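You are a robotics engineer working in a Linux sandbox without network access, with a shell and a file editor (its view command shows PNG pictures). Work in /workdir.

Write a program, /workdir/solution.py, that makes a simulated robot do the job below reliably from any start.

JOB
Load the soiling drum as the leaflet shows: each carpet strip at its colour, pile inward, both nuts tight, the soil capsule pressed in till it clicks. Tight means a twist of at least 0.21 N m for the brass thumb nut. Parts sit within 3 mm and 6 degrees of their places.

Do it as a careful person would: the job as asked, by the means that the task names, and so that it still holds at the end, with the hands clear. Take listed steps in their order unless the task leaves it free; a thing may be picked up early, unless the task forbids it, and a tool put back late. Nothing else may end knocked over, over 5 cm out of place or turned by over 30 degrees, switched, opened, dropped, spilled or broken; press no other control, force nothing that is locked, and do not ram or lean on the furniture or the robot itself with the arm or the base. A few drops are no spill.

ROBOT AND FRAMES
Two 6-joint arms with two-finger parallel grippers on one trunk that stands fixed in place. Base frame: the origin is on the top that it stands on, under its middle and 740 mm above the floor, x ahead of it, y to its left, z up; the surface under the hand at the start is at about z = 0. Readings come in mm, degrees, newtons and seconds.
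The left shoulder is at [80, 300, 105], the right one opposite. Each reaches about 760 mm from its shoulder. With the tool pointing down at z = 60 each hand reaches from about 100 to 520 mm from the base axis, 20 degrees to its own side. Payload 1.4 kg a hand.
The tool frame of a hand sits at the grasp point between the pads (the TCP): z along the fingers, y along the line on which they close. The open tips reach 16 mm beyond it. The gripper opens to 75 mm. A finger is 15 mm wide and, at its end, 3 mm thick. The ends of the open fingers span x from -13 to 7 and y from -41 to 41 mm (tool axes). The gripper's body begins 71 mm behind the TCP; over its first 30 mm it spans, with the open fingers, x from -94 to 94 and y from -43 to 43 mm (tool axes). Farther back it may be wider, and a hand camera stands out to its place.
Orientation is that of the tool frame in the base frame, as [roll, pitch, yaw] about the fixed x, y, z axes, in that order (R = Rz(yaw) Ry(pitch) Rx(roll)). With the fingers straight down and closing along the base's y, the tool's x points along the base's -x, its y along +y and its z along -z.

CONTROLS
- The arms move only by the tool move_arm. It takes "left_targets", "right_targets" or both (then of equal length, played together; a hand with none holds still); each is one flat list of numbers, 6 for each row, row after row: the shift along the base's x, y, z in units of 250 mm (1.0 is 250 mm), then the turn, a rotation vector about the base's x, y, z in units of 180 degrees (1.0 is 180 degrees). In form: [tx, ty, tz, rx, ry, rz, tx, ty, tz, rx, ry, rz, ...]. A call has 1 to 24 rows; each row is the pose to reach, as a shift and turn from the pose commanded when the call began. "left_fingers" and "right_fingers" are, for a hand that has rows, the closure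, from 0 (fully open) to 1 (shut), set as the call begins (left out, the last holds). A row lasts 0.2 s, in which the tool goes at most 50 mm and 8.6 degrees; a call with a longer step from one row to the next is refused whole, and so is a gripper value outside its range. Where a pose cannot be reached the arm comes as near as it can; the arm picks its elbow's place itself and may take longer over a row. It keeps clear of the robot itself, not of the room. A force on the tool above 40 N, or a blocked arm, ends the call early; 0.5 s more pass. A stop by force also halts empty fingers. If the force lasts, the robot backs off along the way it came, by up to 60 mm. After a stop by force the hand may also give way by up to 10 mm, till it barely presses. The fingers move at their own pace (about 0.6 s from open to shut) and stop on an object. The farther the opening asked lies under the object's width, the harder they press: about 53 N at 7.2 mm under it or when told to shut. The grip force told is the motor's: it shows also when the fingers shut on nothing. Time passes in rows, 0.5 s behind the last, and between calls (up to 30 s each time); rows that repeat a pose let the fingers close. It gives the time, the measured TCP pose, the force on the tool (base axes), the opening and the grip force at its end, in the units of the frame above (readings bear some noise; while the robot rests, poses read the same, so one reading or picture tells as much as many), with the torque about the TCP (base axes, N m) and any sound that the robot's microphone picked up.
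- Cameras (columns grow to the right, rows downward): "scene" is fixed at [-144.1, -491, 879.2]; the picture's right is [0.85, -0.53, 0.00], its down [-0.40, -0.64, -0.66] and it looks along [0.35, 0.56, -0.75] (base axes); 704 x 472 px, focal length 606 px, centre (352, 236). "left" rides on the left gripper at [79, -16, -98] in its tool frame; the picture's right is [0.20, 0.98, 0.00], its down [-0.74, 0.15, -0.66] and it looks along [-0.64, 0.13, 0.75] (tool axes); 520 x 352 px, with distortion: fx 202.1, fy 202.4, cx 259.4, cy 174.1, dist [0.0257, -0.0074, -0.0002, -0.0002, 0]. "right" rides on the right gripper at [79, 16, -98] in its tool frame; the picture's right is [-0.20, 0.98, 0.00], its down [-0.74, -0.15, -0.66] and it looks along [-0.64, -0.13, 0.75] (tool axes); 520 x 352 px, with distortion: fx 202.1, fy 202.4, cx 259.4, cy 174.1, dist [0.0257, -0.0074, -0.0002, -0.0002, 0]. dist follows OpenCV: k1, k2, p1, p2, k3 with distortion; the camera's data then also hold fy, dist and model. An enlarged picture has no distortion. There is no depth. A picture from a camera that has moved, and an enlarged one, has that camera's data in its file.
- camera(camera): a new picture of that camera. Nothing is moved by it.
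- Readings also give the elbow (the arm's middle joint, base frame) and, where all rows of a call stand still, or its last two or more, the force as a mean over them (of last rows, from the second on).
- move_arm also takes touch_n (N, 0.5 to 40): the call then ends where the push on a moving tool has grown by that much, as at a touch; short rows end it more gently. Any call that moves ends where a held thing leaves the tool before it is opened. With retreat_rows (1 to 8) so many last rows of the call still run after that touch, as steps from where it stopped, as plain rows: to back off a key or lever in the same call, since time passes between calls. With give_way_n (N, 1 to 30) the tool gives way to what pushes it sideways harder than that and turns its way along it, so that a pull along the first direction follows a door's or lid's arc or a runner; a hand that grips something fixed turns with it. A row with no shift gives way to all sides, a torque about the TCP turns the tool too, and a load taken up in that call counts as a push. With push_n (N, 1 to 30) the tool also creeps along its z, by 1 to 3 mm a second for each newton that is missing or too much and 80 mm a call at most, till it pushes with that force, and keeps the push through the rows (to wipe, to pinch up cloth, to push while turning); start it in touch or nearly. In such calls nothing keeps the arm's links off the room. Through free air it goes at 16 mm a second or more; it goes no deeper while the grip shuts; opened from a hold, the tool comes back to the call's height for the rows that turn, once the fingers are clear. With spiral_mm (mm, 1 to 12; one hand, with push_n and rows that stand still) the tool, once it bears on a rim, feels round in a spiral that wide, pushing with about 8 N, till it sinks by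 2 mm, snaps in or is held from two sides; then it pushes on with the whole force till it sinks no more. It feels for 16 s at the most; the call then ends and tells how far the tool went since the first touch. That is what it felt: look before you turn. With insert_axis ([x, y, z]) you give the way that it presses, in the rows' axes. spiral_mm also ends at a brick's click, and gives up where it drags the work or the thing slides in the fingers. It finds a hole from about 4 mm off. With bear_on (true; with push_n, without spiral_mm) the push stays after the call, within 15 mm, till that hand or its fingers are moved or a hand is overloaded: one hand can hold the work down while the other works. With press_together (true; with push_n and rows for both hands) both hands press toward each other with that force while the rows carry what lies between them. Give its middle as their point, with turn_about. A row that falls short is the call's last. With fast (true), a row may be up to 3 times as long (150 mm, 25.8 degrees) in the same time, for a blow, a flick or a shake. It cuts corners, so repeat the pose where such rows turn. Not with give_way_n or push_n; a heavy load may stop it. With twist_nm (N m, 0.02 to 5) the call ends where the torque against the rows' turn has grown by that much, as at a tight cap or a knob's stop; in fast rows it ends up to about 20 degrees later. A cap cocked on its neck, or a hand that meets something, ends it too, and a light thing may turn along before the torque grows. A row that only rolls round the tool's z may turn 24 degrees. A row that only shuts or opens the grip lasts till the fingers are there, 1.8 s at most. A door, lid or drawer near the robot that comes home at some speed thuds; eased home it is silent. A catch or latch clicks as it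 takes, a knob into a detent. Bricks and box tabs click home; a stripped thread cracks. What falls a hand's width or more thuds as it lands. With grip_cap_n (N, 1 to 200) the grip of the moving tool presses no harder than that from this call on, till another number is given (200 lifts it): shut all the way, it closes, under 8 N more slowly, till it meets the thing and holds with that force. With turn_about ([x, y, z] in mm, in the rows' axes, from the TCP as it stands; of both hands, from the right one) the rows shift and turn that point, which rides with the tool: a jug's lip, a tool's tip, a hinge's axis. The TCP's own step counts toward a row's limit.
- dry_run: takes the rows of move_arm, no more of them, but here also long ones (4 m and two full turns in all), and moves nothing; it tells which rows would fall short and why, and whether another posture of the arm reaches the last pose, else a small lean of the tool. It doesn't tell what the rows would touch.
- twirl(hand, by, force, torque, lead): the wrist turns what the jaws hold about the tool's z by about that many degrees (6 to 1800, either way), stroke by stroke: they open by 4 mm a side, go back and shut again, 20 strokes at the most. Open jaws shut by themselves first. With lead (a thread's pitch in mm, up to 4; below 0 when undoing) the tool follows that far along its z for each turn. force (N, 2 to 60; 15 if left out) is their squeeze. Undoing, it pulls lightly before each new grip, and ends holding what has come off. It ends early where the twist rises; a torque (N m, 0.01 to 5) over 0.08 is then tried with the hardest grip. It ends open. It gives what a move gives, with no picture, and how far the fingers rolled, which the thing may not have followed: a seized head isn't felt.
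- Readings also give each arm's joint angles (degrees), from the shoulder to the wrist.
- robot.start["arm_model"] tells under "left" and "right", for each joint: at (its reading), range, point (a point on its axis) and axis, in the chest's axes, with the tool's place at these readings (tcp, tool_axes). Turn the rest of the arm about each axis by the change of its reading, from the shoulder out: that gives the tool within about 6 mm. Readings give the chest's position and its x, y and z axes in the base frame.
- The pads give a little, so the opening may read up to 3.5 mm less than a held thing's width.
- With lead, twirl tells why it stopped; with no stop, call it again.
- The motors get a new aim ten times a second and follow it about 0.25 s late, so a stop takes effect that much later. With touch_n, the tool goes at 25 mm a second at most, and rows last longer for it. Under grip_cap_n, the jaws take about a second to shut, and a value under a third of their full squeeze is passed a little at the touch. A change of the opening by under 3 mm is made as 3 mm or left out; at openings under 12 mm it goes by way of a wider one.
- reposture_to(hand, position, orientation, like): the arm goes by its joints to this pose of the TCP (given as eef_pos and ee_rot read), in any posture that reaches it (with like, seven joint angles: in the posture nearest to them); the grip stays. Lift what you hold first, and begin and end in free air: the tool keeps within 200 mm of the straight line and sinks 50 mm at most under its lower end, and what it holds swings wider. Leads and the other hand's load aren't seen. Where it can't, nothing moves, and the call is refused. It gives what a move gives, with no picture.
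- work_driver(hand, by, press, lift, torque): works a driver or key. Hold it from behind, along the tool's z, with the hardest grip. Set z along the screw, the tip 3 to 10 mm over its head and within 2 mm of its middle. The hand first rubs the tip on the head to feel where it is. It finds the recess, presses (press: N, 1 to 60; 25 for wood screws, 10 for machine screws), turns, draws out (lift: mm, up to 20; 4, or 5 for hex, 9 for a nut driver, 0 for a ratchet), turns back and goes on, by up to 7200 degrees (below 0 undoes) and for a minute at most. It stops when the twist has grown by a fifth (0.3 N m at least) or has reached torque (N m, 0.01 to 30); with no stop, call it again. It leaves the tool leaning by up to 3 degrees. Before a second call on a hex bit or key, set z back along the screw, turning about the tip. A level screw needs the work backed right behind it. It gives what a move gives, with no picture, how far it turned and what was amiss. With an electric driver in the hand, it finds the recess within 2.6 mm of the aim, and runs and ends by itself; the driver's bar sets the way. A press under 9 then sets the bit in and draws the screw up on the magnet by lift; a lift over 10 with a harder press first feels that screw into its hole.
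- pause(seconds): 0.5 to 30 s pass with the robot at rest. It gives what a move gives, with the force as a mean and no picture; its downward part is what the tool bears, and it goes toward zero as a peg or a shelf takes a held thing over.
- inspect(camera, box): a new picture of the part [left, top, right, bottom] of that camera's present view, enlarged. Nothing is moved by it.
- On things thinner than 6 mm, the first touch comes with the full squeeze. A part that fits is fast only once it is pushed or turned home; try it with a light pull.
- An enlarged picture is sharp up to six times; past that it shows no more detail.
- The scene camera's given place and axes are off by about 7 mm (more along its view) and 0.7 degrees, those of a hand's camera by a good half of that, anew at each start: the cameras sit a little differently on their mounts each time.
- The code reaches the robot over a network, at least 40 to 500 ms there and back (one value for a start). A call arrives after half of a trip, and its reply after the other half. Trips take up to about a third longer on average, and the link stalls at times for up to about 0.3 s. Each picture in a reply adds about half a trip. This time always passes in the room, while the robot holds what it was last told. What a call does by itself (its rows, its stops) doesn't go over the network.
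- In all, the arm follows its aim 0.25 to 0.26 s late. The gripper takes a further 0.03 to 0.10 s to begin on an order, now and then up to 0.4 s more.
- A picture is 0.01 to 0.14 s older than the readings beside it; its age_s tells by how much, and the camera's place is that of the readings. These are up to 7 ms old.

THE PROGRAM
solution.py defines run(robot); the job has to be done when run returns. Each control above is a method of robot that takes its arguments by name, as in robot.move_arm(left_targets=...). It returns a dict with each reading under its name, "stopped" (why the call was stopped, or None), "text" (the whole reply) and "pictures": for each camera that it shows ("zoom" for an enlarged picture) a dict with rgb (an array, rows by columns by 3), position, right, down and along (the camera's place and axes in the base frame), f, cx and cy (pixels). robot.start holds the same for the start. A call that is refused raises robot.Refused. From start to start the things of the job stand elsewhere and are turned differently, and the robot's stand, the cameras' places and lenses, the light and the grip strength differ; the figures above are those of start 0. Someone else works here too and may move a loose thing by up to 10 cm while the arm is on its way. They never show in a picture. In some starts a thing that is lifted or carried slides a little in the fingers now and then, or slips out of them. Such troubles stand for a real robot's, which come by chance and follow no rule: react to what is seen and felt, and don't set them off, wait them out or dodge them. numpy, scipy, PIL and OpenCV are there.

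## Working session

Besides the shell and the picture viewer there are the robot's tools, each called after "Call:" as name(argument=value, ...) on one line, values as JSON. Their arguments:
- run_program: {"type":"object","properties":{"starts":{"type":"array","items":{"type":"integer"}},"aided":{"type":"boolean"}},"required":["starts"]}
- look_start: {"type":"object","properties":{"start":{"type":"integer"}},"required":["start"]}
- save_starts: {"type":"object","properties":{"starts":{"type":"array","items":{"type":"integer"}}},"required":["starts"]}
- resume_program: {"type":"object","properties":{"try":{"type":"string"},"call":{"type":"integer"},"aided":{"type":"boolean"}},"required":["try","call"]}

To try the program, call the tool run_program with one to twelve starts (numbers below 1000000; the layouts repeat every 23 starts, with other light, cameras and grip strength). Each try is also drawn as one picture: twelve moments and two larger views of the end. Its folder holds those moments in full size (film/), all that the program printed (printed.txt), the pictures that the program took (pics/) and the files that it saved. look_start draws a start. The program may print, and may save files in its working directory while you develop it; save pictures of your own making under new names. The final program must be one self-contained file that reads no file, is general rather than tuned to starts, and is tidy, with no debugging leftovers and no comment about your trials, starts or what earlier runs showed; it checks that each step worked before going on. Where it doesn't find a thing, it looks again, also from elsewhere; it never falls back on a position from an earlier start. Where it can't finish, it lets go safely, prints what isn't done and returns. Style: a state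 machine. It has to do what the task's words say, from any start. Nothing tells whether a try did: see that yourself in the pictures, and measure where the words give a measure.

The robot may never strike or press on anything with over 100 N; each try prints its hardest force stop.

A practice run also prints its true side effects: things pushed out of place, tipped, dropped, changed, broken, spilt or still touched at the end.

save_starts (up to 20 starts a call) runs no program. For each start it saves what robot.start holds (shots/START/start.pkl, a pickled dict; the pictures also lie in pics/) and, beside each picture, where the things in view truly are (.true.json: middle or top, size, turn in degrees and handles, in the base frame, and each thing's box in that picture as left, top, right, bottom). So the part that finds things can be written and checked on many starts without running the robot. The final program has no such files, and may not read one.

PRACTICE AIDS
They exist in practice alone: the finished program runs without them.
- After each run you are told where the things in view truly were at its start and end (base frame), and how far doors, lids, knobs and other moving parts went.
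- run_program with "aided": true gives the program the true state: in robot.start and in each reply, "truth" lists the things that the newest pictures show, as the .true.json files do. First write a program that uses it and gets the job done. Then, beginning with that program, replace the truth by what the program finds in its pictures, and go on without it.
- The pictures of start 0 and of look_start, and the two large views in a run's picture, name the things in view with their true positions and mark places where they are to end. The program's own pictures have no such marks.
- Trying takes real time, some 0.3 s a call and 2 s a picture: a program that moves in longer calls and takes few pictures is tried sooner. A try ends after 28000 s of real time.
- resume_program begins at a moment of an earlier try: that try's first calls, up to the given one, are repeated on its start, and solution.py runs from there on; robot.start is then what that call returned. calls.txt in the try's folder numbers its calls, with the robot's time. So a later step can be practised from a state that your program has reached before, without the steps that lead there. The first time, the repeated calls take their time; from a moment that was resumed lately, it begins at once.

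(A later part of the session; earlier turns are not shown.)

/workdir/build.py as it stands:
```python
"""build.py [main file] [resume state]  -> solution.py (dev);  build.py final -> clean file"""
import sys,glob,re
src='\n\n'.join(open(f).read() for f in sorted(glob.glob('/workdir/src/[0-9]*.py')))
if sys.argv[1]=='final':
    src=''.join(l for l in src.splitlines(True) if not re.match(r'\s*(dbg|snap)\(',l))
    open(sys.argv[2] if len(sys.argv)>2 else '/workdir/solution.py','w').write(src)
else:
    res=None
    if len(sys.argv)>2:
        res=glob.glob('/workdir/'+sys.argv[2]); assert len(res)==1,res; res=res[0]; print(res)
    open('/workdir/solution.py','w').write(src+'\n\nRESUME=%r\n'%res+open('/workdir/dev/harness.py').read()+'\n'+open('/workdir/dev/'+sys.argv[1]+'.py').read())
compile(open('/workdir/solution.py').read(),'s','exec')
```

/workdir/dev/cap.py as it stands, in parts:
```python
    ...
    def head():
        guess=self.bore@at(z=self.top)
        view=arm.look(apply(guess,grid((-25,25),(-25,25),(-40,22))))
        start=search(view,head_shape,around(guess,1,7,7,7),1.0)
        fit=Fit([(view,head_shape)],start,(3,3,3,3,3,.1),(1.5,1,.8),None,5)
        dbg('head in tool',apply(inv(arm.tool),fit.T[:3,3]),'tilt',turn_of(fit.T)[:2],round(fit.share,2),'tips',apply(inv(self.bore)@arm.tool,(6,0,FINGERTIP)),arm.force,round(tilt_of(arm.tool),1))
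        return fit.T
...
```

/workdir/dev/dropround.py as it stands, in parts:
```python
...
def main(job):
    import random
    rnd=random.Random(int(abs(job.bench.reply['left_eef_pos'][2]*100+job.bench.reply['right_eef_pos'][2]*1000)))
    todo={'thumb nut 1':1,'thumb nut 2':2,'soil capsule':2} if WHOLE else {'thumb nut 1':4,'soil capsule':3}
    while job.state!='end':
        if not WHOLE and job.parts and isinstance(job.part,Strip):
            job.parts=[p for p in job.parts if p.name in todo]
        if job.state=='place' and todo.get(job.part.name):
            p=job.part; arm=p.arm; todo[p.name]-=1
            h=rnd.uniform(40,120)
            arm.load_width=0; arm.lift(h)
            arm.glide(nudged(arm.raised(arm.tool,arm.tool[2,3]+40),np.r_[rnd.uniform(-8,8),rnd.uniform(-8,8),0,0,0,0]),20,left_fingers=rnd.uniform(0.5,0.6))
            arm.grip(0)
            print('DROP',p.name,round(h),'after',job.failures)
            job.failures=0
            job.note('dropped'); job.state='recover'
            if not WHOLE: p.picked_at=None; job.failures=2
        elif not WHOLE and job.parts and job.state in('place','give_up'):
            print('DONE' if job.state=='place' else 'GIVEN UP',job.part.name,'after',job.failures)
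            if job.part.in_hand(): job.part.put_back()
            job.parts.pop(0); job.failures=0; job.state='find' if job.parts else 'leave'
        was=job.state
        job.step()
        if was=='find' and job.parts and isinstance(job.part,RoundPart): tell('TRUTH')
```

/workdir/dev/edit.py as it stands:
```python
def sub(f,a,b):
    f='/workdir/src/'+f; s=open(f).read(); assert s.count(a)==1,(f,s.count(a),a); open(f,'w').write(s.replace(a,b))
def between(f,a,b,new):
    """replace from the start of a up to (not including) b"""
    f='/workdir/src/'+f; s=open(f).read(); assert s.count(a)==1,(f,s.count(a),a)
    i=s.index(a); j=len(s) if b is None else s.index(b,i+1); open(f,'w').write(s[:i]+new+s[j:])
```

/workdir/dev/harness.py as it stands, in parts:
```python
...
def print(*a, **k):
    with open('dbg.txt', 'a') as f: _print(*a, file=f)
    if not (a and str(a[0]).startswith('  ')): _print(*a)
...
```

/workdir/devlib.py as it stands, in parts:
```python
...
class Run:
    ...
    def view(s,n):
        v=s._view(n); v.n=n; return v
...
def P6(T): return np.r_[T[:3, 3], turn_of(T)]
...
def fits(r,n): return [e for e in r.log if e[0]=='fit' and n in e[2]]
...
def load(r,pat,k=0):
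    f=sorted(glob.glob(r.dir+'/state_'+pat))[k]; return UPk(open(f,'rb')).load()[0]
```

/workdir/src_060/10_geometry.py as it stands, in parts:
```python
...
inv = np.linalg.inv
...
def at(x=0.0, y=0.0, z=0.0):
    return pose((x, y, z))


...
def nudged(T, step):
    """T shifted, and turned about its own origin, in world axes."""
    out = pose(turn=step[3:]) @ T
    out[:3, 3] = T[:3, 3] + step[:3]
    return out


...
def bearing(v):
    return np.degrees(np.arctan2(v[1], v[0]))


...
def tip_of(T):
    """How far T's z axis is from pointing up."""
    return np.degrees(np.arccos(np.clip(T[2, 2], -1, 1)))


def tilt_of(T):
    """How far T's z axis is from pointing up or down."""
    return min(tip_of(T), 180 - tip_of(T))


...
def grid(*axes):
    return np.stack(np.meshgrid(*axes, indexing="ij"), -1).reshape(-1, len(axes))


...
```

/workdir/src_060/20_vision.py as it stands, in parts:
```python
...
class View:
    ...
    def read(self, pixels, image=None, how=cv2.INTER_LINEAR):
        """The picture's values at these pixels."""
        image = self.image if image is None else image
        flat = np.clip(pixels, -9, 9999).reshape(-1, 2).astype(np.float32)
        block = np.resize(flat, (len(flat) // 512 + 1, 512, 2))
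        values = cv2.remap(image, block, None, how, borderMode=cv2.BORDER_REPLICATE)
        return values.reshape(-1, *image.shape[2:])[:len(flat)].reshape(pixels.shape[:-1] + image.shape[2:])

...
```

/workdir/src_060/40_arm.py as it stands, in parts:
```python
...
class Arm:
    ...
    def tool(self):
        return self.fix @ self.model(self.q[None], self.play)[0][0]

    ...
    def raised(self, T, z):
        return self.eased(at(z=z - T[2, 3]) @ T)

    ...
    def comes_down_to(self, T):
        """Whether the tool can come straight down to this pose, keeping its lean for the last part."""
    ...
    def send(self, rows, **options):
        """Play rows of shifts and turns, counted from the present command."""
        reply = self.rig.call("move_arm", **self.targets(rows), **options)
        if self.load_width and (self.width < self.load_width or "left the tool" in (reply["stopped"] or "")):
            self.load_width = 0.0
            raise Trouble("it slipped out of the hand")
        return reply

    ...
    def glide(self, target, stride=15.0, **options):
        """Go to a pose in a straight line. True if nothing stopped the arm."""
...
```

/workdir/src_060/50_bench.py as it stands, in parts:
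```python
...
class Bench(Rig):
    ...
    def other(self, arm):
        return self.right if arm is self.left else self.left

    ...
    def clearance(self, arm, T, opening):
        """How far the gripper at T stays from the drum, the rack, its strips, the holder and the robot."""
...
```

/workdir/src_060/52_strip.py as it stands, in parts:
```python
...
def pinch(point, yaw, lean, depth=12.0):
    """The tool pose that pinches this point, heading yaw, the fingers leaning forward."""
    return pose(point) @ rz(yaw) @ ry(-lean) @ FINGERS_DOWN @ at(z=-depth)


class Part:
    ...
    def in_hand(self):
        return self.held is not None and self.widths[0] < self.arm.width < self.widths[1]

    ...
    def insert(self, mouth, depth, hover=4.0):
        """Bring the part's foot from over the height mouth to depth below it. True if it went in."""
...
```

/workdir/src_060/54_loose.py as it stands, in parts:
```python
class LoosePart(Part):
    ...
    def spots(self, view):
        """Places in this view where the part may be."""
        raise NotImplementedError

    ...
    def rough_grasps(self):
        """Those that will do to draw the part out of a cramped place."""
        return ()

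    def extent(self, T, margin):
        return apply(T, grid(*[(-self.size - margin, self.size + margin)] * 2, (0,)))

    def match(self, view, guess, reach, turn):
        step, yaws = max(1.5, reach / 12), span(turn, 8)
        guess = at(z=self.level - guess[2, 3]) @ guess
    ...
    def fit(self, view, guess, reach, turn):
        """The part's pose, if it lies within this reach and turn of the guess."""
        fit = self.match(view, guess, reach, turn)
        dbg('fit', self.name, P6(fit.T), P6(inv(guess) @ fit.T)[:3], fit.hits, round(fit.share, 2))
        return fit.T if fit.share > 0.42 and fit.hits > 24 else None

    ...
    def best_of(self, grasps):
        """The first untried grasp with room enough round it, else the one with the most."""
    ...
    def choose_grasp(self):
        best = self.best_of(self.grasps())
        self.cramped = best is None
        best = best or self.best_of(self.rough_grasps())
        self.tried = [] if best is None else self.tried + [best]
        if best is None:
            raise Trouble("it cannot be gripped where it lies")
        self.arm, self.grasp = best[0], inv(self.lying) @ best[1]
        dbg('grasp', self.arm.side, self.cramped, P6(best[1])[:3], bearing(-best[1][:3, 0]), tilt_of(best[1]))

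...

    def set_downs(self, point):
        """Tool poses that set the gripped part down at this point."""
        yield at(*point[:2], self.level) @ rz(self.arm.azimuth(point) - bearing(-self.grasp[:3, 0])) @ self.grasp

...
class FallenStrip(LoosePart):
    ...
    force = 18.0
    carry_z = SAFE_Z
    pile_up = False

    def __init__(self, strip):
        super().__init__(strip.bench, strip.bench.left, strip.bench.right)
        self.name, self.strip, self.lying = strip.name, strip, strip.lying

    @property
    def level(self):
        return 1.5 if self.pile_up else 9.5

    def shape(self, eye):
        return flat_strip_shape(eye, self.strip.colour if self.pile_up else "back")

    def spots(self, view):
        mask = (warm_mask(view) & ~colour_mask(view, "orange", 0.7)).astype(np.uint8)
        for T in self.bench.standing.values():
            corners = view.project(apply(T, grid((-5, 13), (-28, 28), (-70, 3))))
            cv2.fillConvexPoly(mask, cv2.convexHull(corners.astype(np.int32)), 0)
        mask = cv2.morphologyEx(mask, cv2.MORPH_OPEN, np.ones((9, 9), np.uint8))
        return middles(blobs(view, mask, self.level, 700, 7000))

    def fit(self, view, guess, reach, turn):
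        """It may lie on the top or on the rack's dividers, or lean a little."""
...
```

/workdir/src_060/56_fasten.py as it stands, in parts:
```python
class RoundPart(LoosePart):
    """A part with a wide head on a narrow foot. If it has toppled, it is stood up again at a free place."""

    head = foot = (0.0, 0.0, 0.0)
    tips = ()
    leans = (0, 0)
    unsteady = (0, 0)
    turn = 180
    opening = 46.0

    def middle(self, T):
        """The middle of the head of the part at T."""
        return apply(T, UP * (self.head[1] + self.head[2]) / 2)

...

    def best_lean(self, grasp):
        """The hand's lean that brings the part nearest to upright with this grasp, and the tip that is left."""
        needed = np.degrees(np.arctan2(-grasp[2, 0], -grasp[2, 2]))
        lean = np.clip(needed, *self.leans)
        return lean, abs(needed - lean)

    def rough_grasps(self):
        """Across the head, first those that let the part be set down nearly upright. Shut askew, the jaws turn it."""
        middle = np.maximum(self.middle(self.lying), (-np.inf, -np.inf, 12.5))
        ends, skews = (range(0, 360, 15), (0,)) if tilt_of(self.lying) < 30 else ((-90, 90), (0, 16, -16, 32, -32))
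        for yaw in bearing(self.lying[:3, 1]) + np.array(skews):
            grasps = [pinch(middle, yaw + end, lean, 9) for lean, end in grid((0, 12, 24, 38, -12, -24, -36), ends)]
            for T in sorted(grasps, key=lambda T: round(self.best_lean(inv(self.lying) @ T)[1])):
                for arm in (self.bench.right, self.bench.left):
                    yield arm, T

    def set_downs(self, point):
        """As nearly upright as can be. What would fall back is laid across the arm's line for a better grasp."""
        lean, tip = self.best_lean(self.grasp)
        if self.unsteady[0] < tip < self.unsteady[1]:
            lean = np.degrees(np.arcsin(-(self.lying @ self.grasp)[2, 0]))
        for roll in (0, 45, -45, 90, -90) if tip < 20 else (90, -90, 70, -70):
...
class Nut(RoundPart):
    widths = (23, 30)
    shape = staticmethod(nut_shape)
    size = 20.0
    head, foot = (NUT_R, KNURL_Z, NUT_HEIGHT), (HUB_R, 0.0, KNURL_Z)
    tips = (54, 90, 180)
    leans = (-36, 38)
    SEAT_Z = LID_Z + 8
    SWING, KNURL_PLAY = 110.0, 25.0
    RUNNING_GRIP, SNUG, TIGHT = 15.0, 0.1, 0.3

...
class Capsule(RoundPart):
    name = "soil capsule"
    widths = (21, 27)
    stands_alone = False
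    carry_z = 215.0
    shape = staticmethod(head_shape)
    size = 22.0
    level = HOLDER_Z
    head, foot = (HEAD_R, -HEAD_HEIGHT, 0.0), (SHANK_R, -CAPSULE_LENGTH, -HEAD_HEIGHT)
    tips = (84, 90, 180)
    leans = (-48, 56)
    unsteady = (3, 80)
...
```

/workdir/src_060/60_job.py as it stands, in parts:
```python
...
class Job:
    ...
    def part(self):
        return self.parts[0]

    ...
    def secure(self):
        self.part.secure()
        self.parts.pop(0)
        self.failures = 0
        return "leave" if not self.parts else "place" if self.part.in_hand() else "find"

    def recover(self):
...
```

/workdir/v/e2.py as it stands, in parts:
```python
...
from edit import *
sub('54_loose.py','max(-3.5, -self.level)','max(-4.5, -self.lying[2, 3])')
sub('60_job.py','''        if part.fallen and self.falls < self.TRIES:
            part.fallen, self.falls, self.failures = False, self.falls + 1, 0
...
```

```bash
cd /workdir && python3 - <<'EOF'
import sys
sys.path.insert(0,'dev')
from edit import *
between('56_fasten.py','    def best_lean(self, grasp):','    def set_downs(self, point):','''    def best_lean(self, grasp):
        """The hand's lean that brings the part nearest to upright with this grasp, and the tip that is left."""
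        lean = np.clip(np.degrees(np.arctan2(-grasp[2, 0], -grasp[2, 2])), *self.leans)
        return lean, tip_of(pinch((0, 0, 0), 0, lean) @ inv(grasp))

    def across(self, yaws):
        """Grasps across the head. Those that let the part be set down most nearly upright come first."""
        middle = np.maximum(self.middle(self.lying), (-np.inf, -np.inf, 12.5))
        grasps = [pinch(middle, bearing(self.lying[:3, 1]) + yaw, lean, 9)
                  for lean, yaw in grid((0, 12, 24, 38, -12, -24, -36), yaws)]
        for T in sorted(grasps, key=lambda T: round(self.best_lean(inv(self.lying) @ T)[1])):
            for arm in (self.bench.right, self.bench.left):
                yield arm, T

    def rough_grasps(self):
        return self.across(range(0, 360, 15) if tilt_of(self.lying) < 30 else (-90, 90))

    def last_grasps(self):
        return self.across(grid((-90, 90), (-16, 16, -32, 32)).sum(1))

''')
sub('56_fasten.py','''    head = foot = (0.0, 0.0, 0.0)
''','''    head = foot = (0.0, 0.0, 0.0)
    head_widths = (0, 0)
''')
sub('56_fasten.py','''    def middle(self, T):
''','''    @property
    def widths(self):
        """In a cramped place the head may be gripped askew, by its rims."""
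        return self.head_widths[0], self.head_widths[1] + 6 * self.cramped

    def middle(self, T):
''')
sub('56_fasten.py','    widths = (23, 30)\n','    head_widths = (23, 30)\n')
sub('56_fasten.py','    widths = (21, 27)\n','    head_widths = (21, 27)\n')
sub('54_loose.py','''        return ()

    def extent(''','''        return ()

    def last_grasps(self):
        """Those that are worth a try where there is no other."""
        return ()

    def extent(''')
sub('54_loose.py','best = best or self.best_of(self.rough_grasps())','best = best or self.best_of(self.rough_grasps()) or self.best_of(self.last_grasps())')
sub('60_job.py','''        return "leave" if not self.parts else "place" if self.part.in_hand() else "find"
''','''        if not self.parts:
            print("The drum is loaded")
            return "leave"
        return "place" if self.part.in_hand() else "find"
''')
s=open('/workdir/dev/dropround.py').read()
s=s.replace("""            arm.glide(nudged(arm.raised(arm.tool,arm.tool[2,3]+40),np.r_[rnd.uniform(-8,8),rnd.uniform(-8,8),0,0,0,0]),20,left_fingers=rnd.uniform(0.5,0.6))
""","""            x,y=rnd.uniform(-8,8),rnd.uniform(-8,8)
            arm.send([(x*k/3,y*k/3,40*k/3,0,0,0) for k in (1,2,3,3)],left_fingers=rnd.uniform(0.5,0.6))
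""")
open('/workdir/dev/dropround.py','w').write(s)
EOF
grep -n "def grid" -A4 src/10_geometry.py
cat > v/rg1.py <<'EOF'
from devlib import *
import time
def dbg(*a): pass
for run,pat,n in (('059_start446','0065_find*',69),('060_start454','069*_find*',695)):
    r=Run(run); 
    try: job=load(r,pat)
    except IndexError: job=load(r,'06[89]*_find*',-1)
    p=job.part; b=job.bench
    v=r.view(n)
    f=fits(r,n); best=max(f,key=lambda e:e[6])
    T=None
    for s in p.spots(v):
        T=p.fit(v,at(*s[:2],p.level),20,p.turn)
        if T is not None: break
    print(p.name,P6(T),tip_of(T))
    p.lying=T
    for gs in (p.rough_grasps(),p.last_grasps()):
      t=time.time(); k=0
      for arm,G in gs:
        c=b.clearance(arm,G,p.opening)
        if c>0 and arm.comes_down_to(G): print(arm.side,round(c,1),round(bearing(-G[:3,0])),round(np.degrees(np.arcsin(-G[2,0]))),np.round(p.best_lean(inv(T)@G))); k+=1
      print(k,time.time()-t)
EOF
python3 -c "exec(open('v/rg1.py').read())" 2>&1 | grep -v "^ways\|^fit" | tail -40
```

```text
105:def grid(*axes):
106-    return np.stack(np.meshgrid(*axes, indexing="ij"), -1).reshape(-1, len(axes))
107-
108-
109-def span(half, step):
thumb nut 1 [168.36  41.98  13.55  95.15  48.   -95.14] 90.00744973417096
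left 4.0 -126 -36 [38. 16.]
left 5.8 -126 -24 [38. 28.]
2 0.131134033203125
left 17.9 -110 -36 [38. 22.]
left 18.3 -110 -24 [38. 32.]
right 1.7 -158 -36 [38. 35.]
left 1.7 -158 -36 [38. 35.]
left 1.3 -158 -24 [38. 42.]
left 15.7 -94 -24 [38. 42.]
left 11.0 -110 -12 [38. 43.]
left 11.3 -94 -12 [38. 49.]
left 5.3 -110 0 [38. 54.]
left 2.9 -94 0 [38. 59.]
10 0.4239387512207031
soil capsule [ 174.6   384.15   16.32  109.33   15.88 -126.01] 81.89512923563197
0 0.04044985771179199
left 22.8 -16 24 [-48.  33.]
left 15.8 -16 12 [-48.  37.]
left 8.9 164 0 [56. 39.]
left 10.6 -16 0 [-48.  44.]
left 5.0 0 -12 [-48.  48.]
left 4.7 32 -12 [-48.  48.]
left 6.8 -16 -12 [-48.  53.]
left 5.0 48 -12 [-48.  53.]
left 5.9 -16 -24 [-48.  62.]
9 1.5739519596099854
```

```bash
cd /workdir && ls runs/060_start454/state_06[789]* && python3 build.py all 'runs/060_start454/state_0687_find*'
```

```text
runs/060_start454/state_0680_recover.pkl
runs/060_start454/state_0683_check.pkl
runs/060_start454/state_0687_find.pkl
runs/060_start454/state_0687_mend.pkl
runs/060_start454/state_0698_draw_out.pkl
/workdir/runs/060_start454/state_0687_find.pkl
```

Call:
resume_program(try="060_start454", call=687, aided=true)

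```text
start 454: the program ran to its end; ended at 1459 s after 168 calls; force stops 0; side effects: none; picture: runs/061_start454/film.png
truly, at the start (base frame, mm): cream carpet strip middle [312.0, 285.0, 48.0], turned -90.0 degrees; red carpet strip middle [312.0, 375.0, 48.0], turned -90.0 degrees; cream carpet strip middle [358.0, 285.0, 48.0], turned -90.0 degrees; red carpet strip middle [358.0, 375.0, 48.0], turned -90.0 degrees; cream carpet strip middle [404.0, 285.0, 48.0], turned -90.0 degrees; red carpet strip middle [404.0, 375.0, 48.0], turned -90.0 degrees; studded tumbler middle [186.0, -214.0, 19.0], turned -90.0 degrees; orange seal ring middle [473.0, 529.0, 8.0], turned -73.0 degrees; clear drum lid middle [365.0, -140.0, 17.0], turned -90.0 degrees; brass thumb nut middle [185.0, -68.0, 10.0], turned -109.0 degrees; brass thumb nut middle [87.0, -45.0, 10.0], turned -72.0 degrees; notebook middle [575.0, -370.0, 7.0], turned -86.0 degrees; soiling drum middle [295.0, 110.0, 61.0], turned -90.0 degrees; leaflet middle [582.0, 146.0, 133.0], turned -90.0 degrees
truly, at the end (base frame, mm): cream carpet strip middle [269.0, 66.0, 49.0], turned 150.0 degrees; red carpet strip middle [244.0, 111.0, 49.0], turned 90.0 degrees; cream carpet strip middle [270.0, 154.0, 49.0], turned 30.0 degrees; red carpet strip middle [320.0, 65.0, 49.0], turned -150.0 degrees; cream carpet strip middle [346.0, 111.0, 49.0], turned -90.0 degrees; red carpet strip middle [321.0, 155.0, 49.0], turned -30.0 degrees; studded tumbler middle [294.0, 109.0, 25.0], turned 30.0 degrees; orange seal ring middle [295.0, 109.0, 86.0], turned -137.0 degrees; clear drum lid middle [296.0, 109.0, 111.0], turned -90.0 degrees; brass thumb nut middle [295.0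, 23.0, 112.0], turned -143.0 degrees; brass thumb nut middle [295.0, 197.0, 112.0], turned 1.0 degrees; soil capsule middle [296.0, 109.0, 118.0], turned -73.0 degrees; soiling drum middle [295.0, 110.0, 61.0], turned -90.0 degrees; notebook middle [575.0, -370.0, 7.0], turned -86.0 degrees; leaflet middle [582.0, 146.0, 133.0], turned -90.0 degrees
soil capsule, draw_out: it slipped out of the hand
soil capsule, check: it is not in its place
The drum is loaded
real 307 s cpu 14 s calls 855 robot 1459 s
```

```bash
cd /workdir && f(){ grep -v "every row\|would fall\|stops so far\|stopped in row.*changed\|ways" runs/$1/dbg.txt | sed 's/np.float64//g' | cut -c1-200; }; f 061_start454 | head -50; echo 450; f 060_start450 | grep -B12 -A2 "draw_out: it slipped"; echo 428; f 058_start428 | grep -B10 -A2 "draw_out: it slipped"
```

```text
  [687 0s] == find soil capsule
  [695 1192s] fit soil capsule [ 174.57  383.96   16.63  109.33   15.73 -126.16] [  1.68  15.08 -47.37] 67 0.73
  [696 1192s] grasp left True [180.54 387.73  23.43] -15.657661931357595 24.0
  [696 1192s] == draw_out soil capsule
  [700 1200s] place [161.15 -61.09  24.11]
  [704 1208s] fit soil capsule [ 174.36  384.43   15.38  110.14   15.47 -125.88] [ 1.25 -0.51 -0.11] 74 0.85
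  [706 1210s] fit soil capsule [ 174.29  384.28   15.45  110.98   15.94 -124.85] [-0.06  0.12  0.11] 62 0.73
  [709 1216s] take soil capsule 31.5 [ 0.67  0.45 -0.38  0.34 -0.26  0.25]
   [714] stopped: stopped in row 10 (left hand): the held thing left the tool; the commanded pose is now the measured one
   [714] stopped in row 10 (left hand): the held thing left the tool; the commanded pose is now the measured one
soil capsule, draw_out: it slipped out of the hand
  [714 1229s] == recover soil capsule
  [717 1233s] == check soil capsule
  [721 1240s] drum left [-0.07 -0.35  0.15  0.1  -0.17  0.02] 227 0.55
  [722 1240s] capsule [  0.25   0.29 160.92   0.07  -0.28  -0.  ] 0.15
soil capsule, check: it is not in its place
  [722 1240s] == mend soil capsule
  [722 1240s] == find soil capsule
  [750 1284s] fit soil capsule [ 155.64  -73.25   15.28  102.55   28.33 -115.51] [  9.    19.84 -48.72] 74 0.83
  [751 1284s] grasp right True [159.41 -71.    21.19] 30.880968501930596 38.0
  [751 1284s] == draw_out soil capsule
  [754 1288s] place [ 199.71 -116.18   56.34]
  [758 1295s] fit soil capsule [ 155.9   -72.96   16.97  100.36   27.34 -117.5 ] [-1.72 -0.11 -0.17] 79 1.0
  [760 1297s] fit soil capsule [ 154.56  -73.26   17.33  100.83   27.26 -117.42] [-0.15 -0.42  1.34] 54 0.77
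  [763 1303s] take soil capsule 25.5 [-0.47  0.33 -0.02  0.09 -0.    0.11]
  [771 1321s] == find soil capsule
  [777 1333s] fit soil capsule [169.07 -83.78  16.08 -96.71  35.54 109.06] [ -1.87 -31.86 -43.92] 72 0.8
  [779 1339s] grasp right True [172.6  -86.78  22.16] 139.60140243723947 36.00000000000003
  [779 1339s] == draw_out soil capsule
  [782 1343s] place [162.37 -26.35  56.13]
  [786 1352s] fit soil capsule [169.74 -88.92  15.2  -97.19  35.85 108.63] [ 0.41  3.49 -3.92] 58 0.61
  [788 1353s] fit soil capsule [169.33 -88.44  15.97 -95.55  35.15 109.88] [-0.7  -0.11  0.7 ] 73 0.78
  [792 1360s] take soil capsule 25.5 [-0.2  -0.38 -1.03 -0.15  0.36  0.03]
  [800 1378s] == find soil capsule
  [806 1389s] fit soil capsule [163.29 -22.49  60.08  -0.13  -0.04   0.  ] [ 2.19 -6.73  0.08] 54 1.0
  [807 1389s] grasp left False [162.63 -20.17  61.28] -74.20821169509996 14.0
  [807 1389s] == pick soil capsule
  [811 1398s] fit soil capsule [163.41 -22.23  60.6   -0.04  -0.01   0.  ] [0.12 0.27 0.52] 54 1.0
  [813 1400s] fit soil capsule [162.78 -22.74  60.87  -0.21  -0.14   0.  ] [-0.63 -0.52  0.27] 54 1.0
  [818 1407s] take soil capsule 25.5 [-0.87  0.66 -0.86  0.07  0.12  0.02]
  [820 1410s] == place soil capsule
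  [823 1414s] drum left [-0.81 -0.13  0.1  -0.3   0.03 -0.21] 240 0.57
  [824 1414s] bore [ 0.43 -1.23  0.    0.    0.   -0.  ] 0.5416666666666666
  [825 1414s] held [ 0.29 -0.32 -0.03 -1.8  -0.27 -0.  ] 0.81 25.5
  [827 1418s] aim [-0.37  0.11  0.21  0.01  0.21 -0.04]
  [829 1422s] in [  0.85  -1.21 171.91  -0.66  -0.72  34.37] [ 1.2 -0.1  3.2]
  [831 1425s] == check soil capsule
  [834 1429s] drum left [ 0.77 -0.05  0.17 -0.12  0.01  0.06] 237 0.57
  [835 1429s] capsule [  1.96  -0.46 173.42  -0.33   0.62  -0.  ] 1.0
  [835 1429s] == secure soil capsule
450
  [896 1368s] == find soil capsule
  [904 1377s] fit soil capsule [ 204.15  472.89   -0.18   -3.08 -179.94   -0.1 ] [ 17.58  39.46 -64.18] 77 0.69
  [906 1377s] grasp left True [202.96 478.03  19.78] 103.0398184517986 35.99999999999997
  [906 1377s] TRUTH [('brass t', [295.0, 23.0, 112.0], 119, 0), ('brass t', [295.0, 197.0, 112.0], -120, 0), ('soil ca', [188.0, 469.0, 30.0], -155, 180)]
  [906 1377s] == draw_out soil capsule
  [910 1383s] place [166.25 -50.14  18.44]
  [914 1392s] fit soil capsule [ 202.33  470.43   -0.3     6.6  -179.2    -0.12] [ 1.74 -2.52  0.11] 70 0.66
  [916 1394s] fit soil capsule [ 202.51  469.71   -0.58    6.87 -179.37    0.53] [-0.13 -0.74  0.28] 47 0.59
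  [919 1398s] take soil capsule 25.5 [ 0.32  0.84 -0.01 -0.07  0.04  0.39]
   [924] stopped: stopped in row 4 (left hand): the held thing left the tool; the commanded pose is now the measured one
   [924] heard: thud
   [924] stopped in row 4 (left hand): the held thing left the tool; the commanded pose is now the measured one
soil capsule, draw_out: it slipped out of the hand
  [924 1410s] == recover soil capsule
  [927 1414s] == check soil capsule
428
  [106 176s] fit thumb nut 1 [ 164.54  -46.01   14.05  105.59   36.49 -105.02] [ 9.54 10.95 14.05] 95 0.71
  [108 181s] grasp right True [149.26 -58.02  21.07] 38.15445192480129 38.0
  [108 181s] TRUTH [('brass t', [158.0, -58.0, 13.0], 127, 90), ('brass t', [229.0, -74.0, 10.0], -131, 0), ('soil ca', [240.0, 440.0, 34.0], -90, 0)]
  [108 181s] == draw_out thumb nut 1
  [111 185s] place [ 157.68 -110.67   22.92]
  [115 192s] fit thumb nut 1 [ 169.6   -39.68   13.87  105.56   37.29 -104.19] [ 0.22 -1.85 -7.89] 87 0.89
  [117 194s] fit thumb nut 1 [ 169.08  -38.17   13.65  106.77   36.4  -104.7 ] [ 0.22 -1.5  -0.54] 77 0.79
  [123 203s] take thumb nut 1 25.2 [0.05 0.87 2.07 0.21 0.05 0.03]
   [127] stopped: stopped in row 9 (right hand): the held thing left the tool; the commanded pose is now the measured one
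   [127] stopped in row 9 (right hand): the held thing left the tool; the commanded pose is now the measured one
thumb nut 1, draw_out: it slipped out of the hand
  [127 213s] == recover thumb nut 1
  [130 218s] == check thumb nut 1
```

```bash
cd /workdir && rm -rf src_062 && cp -r src src_062 && python3 build.py final && python3 dev/lint.py solution.py; awk 'length>120' solution.py; wc -l solution.py; grep -n "#" solution.py; sed -n 1,30p solution.py; cp solution.py final_062.py
```

```text
unused local spots 1409 {'view'}
2427 lines
2427 solution.py
15:# Lengths are in mm, angles in degrees, poses are 4 x 4 matrices.
16:# The world frame is the base frame, pinned to the drum once that has been found.
31:# ---------------------------------------------------------------- geometry
117:# ---------------------------------------------------------------- pictures and outlines
118:# An outline is an array of edge samples in a thing's own frame. Each row holds a point, the
119:# edge's direction, a direction to its inner side, and the colour that grows toward that side.
328:# ---------------------------------------------------------------- the parts' shapes
561:# ---------------------------------------------------------------- finding things by colour
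643:# ---------------------------------------------------------------- arms
698:    # Spread of the error terms: joint offsets, stand, tool offset, camera turn, sag and play.
716:    # ---- readings and the error model
775:    # ---- planning
847:    # ---- moving
924:            # The joints' friction can pass for a touch, but then the hand gets further at the next attempt.
965:    # ---- looking
1017:# ---------------------------------------------------------------- the bench
1019:# Viewpoints: swing toward the other arm, radius, height, lean.
1025:# Postures over the drum that calibrate an arm: roll, distance short of the middle, height, lean.
1030:# Points of a finger in the tool frame: x, its thickness there, z.
1034:# Steps of the robot's mast: radius, top.
1202:# ---------------------------------------------------------------- the parts
2291:# ---------------------------------------------------------------- the state machine
"""Loads the soiling drum in the leaflet's order: strips, tumbler, seal ring, lid, nuts, capsule.

The hand cameras find each thing by fitting its outline to the picture. The drum serves as the mark
that corrects the arms' readings. The class Job at the end is the state machine.
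"""
import contextlib
import copy
import re

import cv2
import numpy as np
from scipy.optimize import least_squares
from scipy.spatial.transform import Rotation

# Lengths are in mm, angles in degrees, poses are 4 x 4 matrices.
# The world frame is the base frame, pinned to the drum once that has been found.

inv = np.linalg.inv
norm = np.linalg.norm
UP = np.array([0.0, 0.0, 1.0])


class Trouble(Exception):
    """A step did not work as planned."""


class OutOfReach(Trouble):
    """An arm cannot get to a pose."""
```

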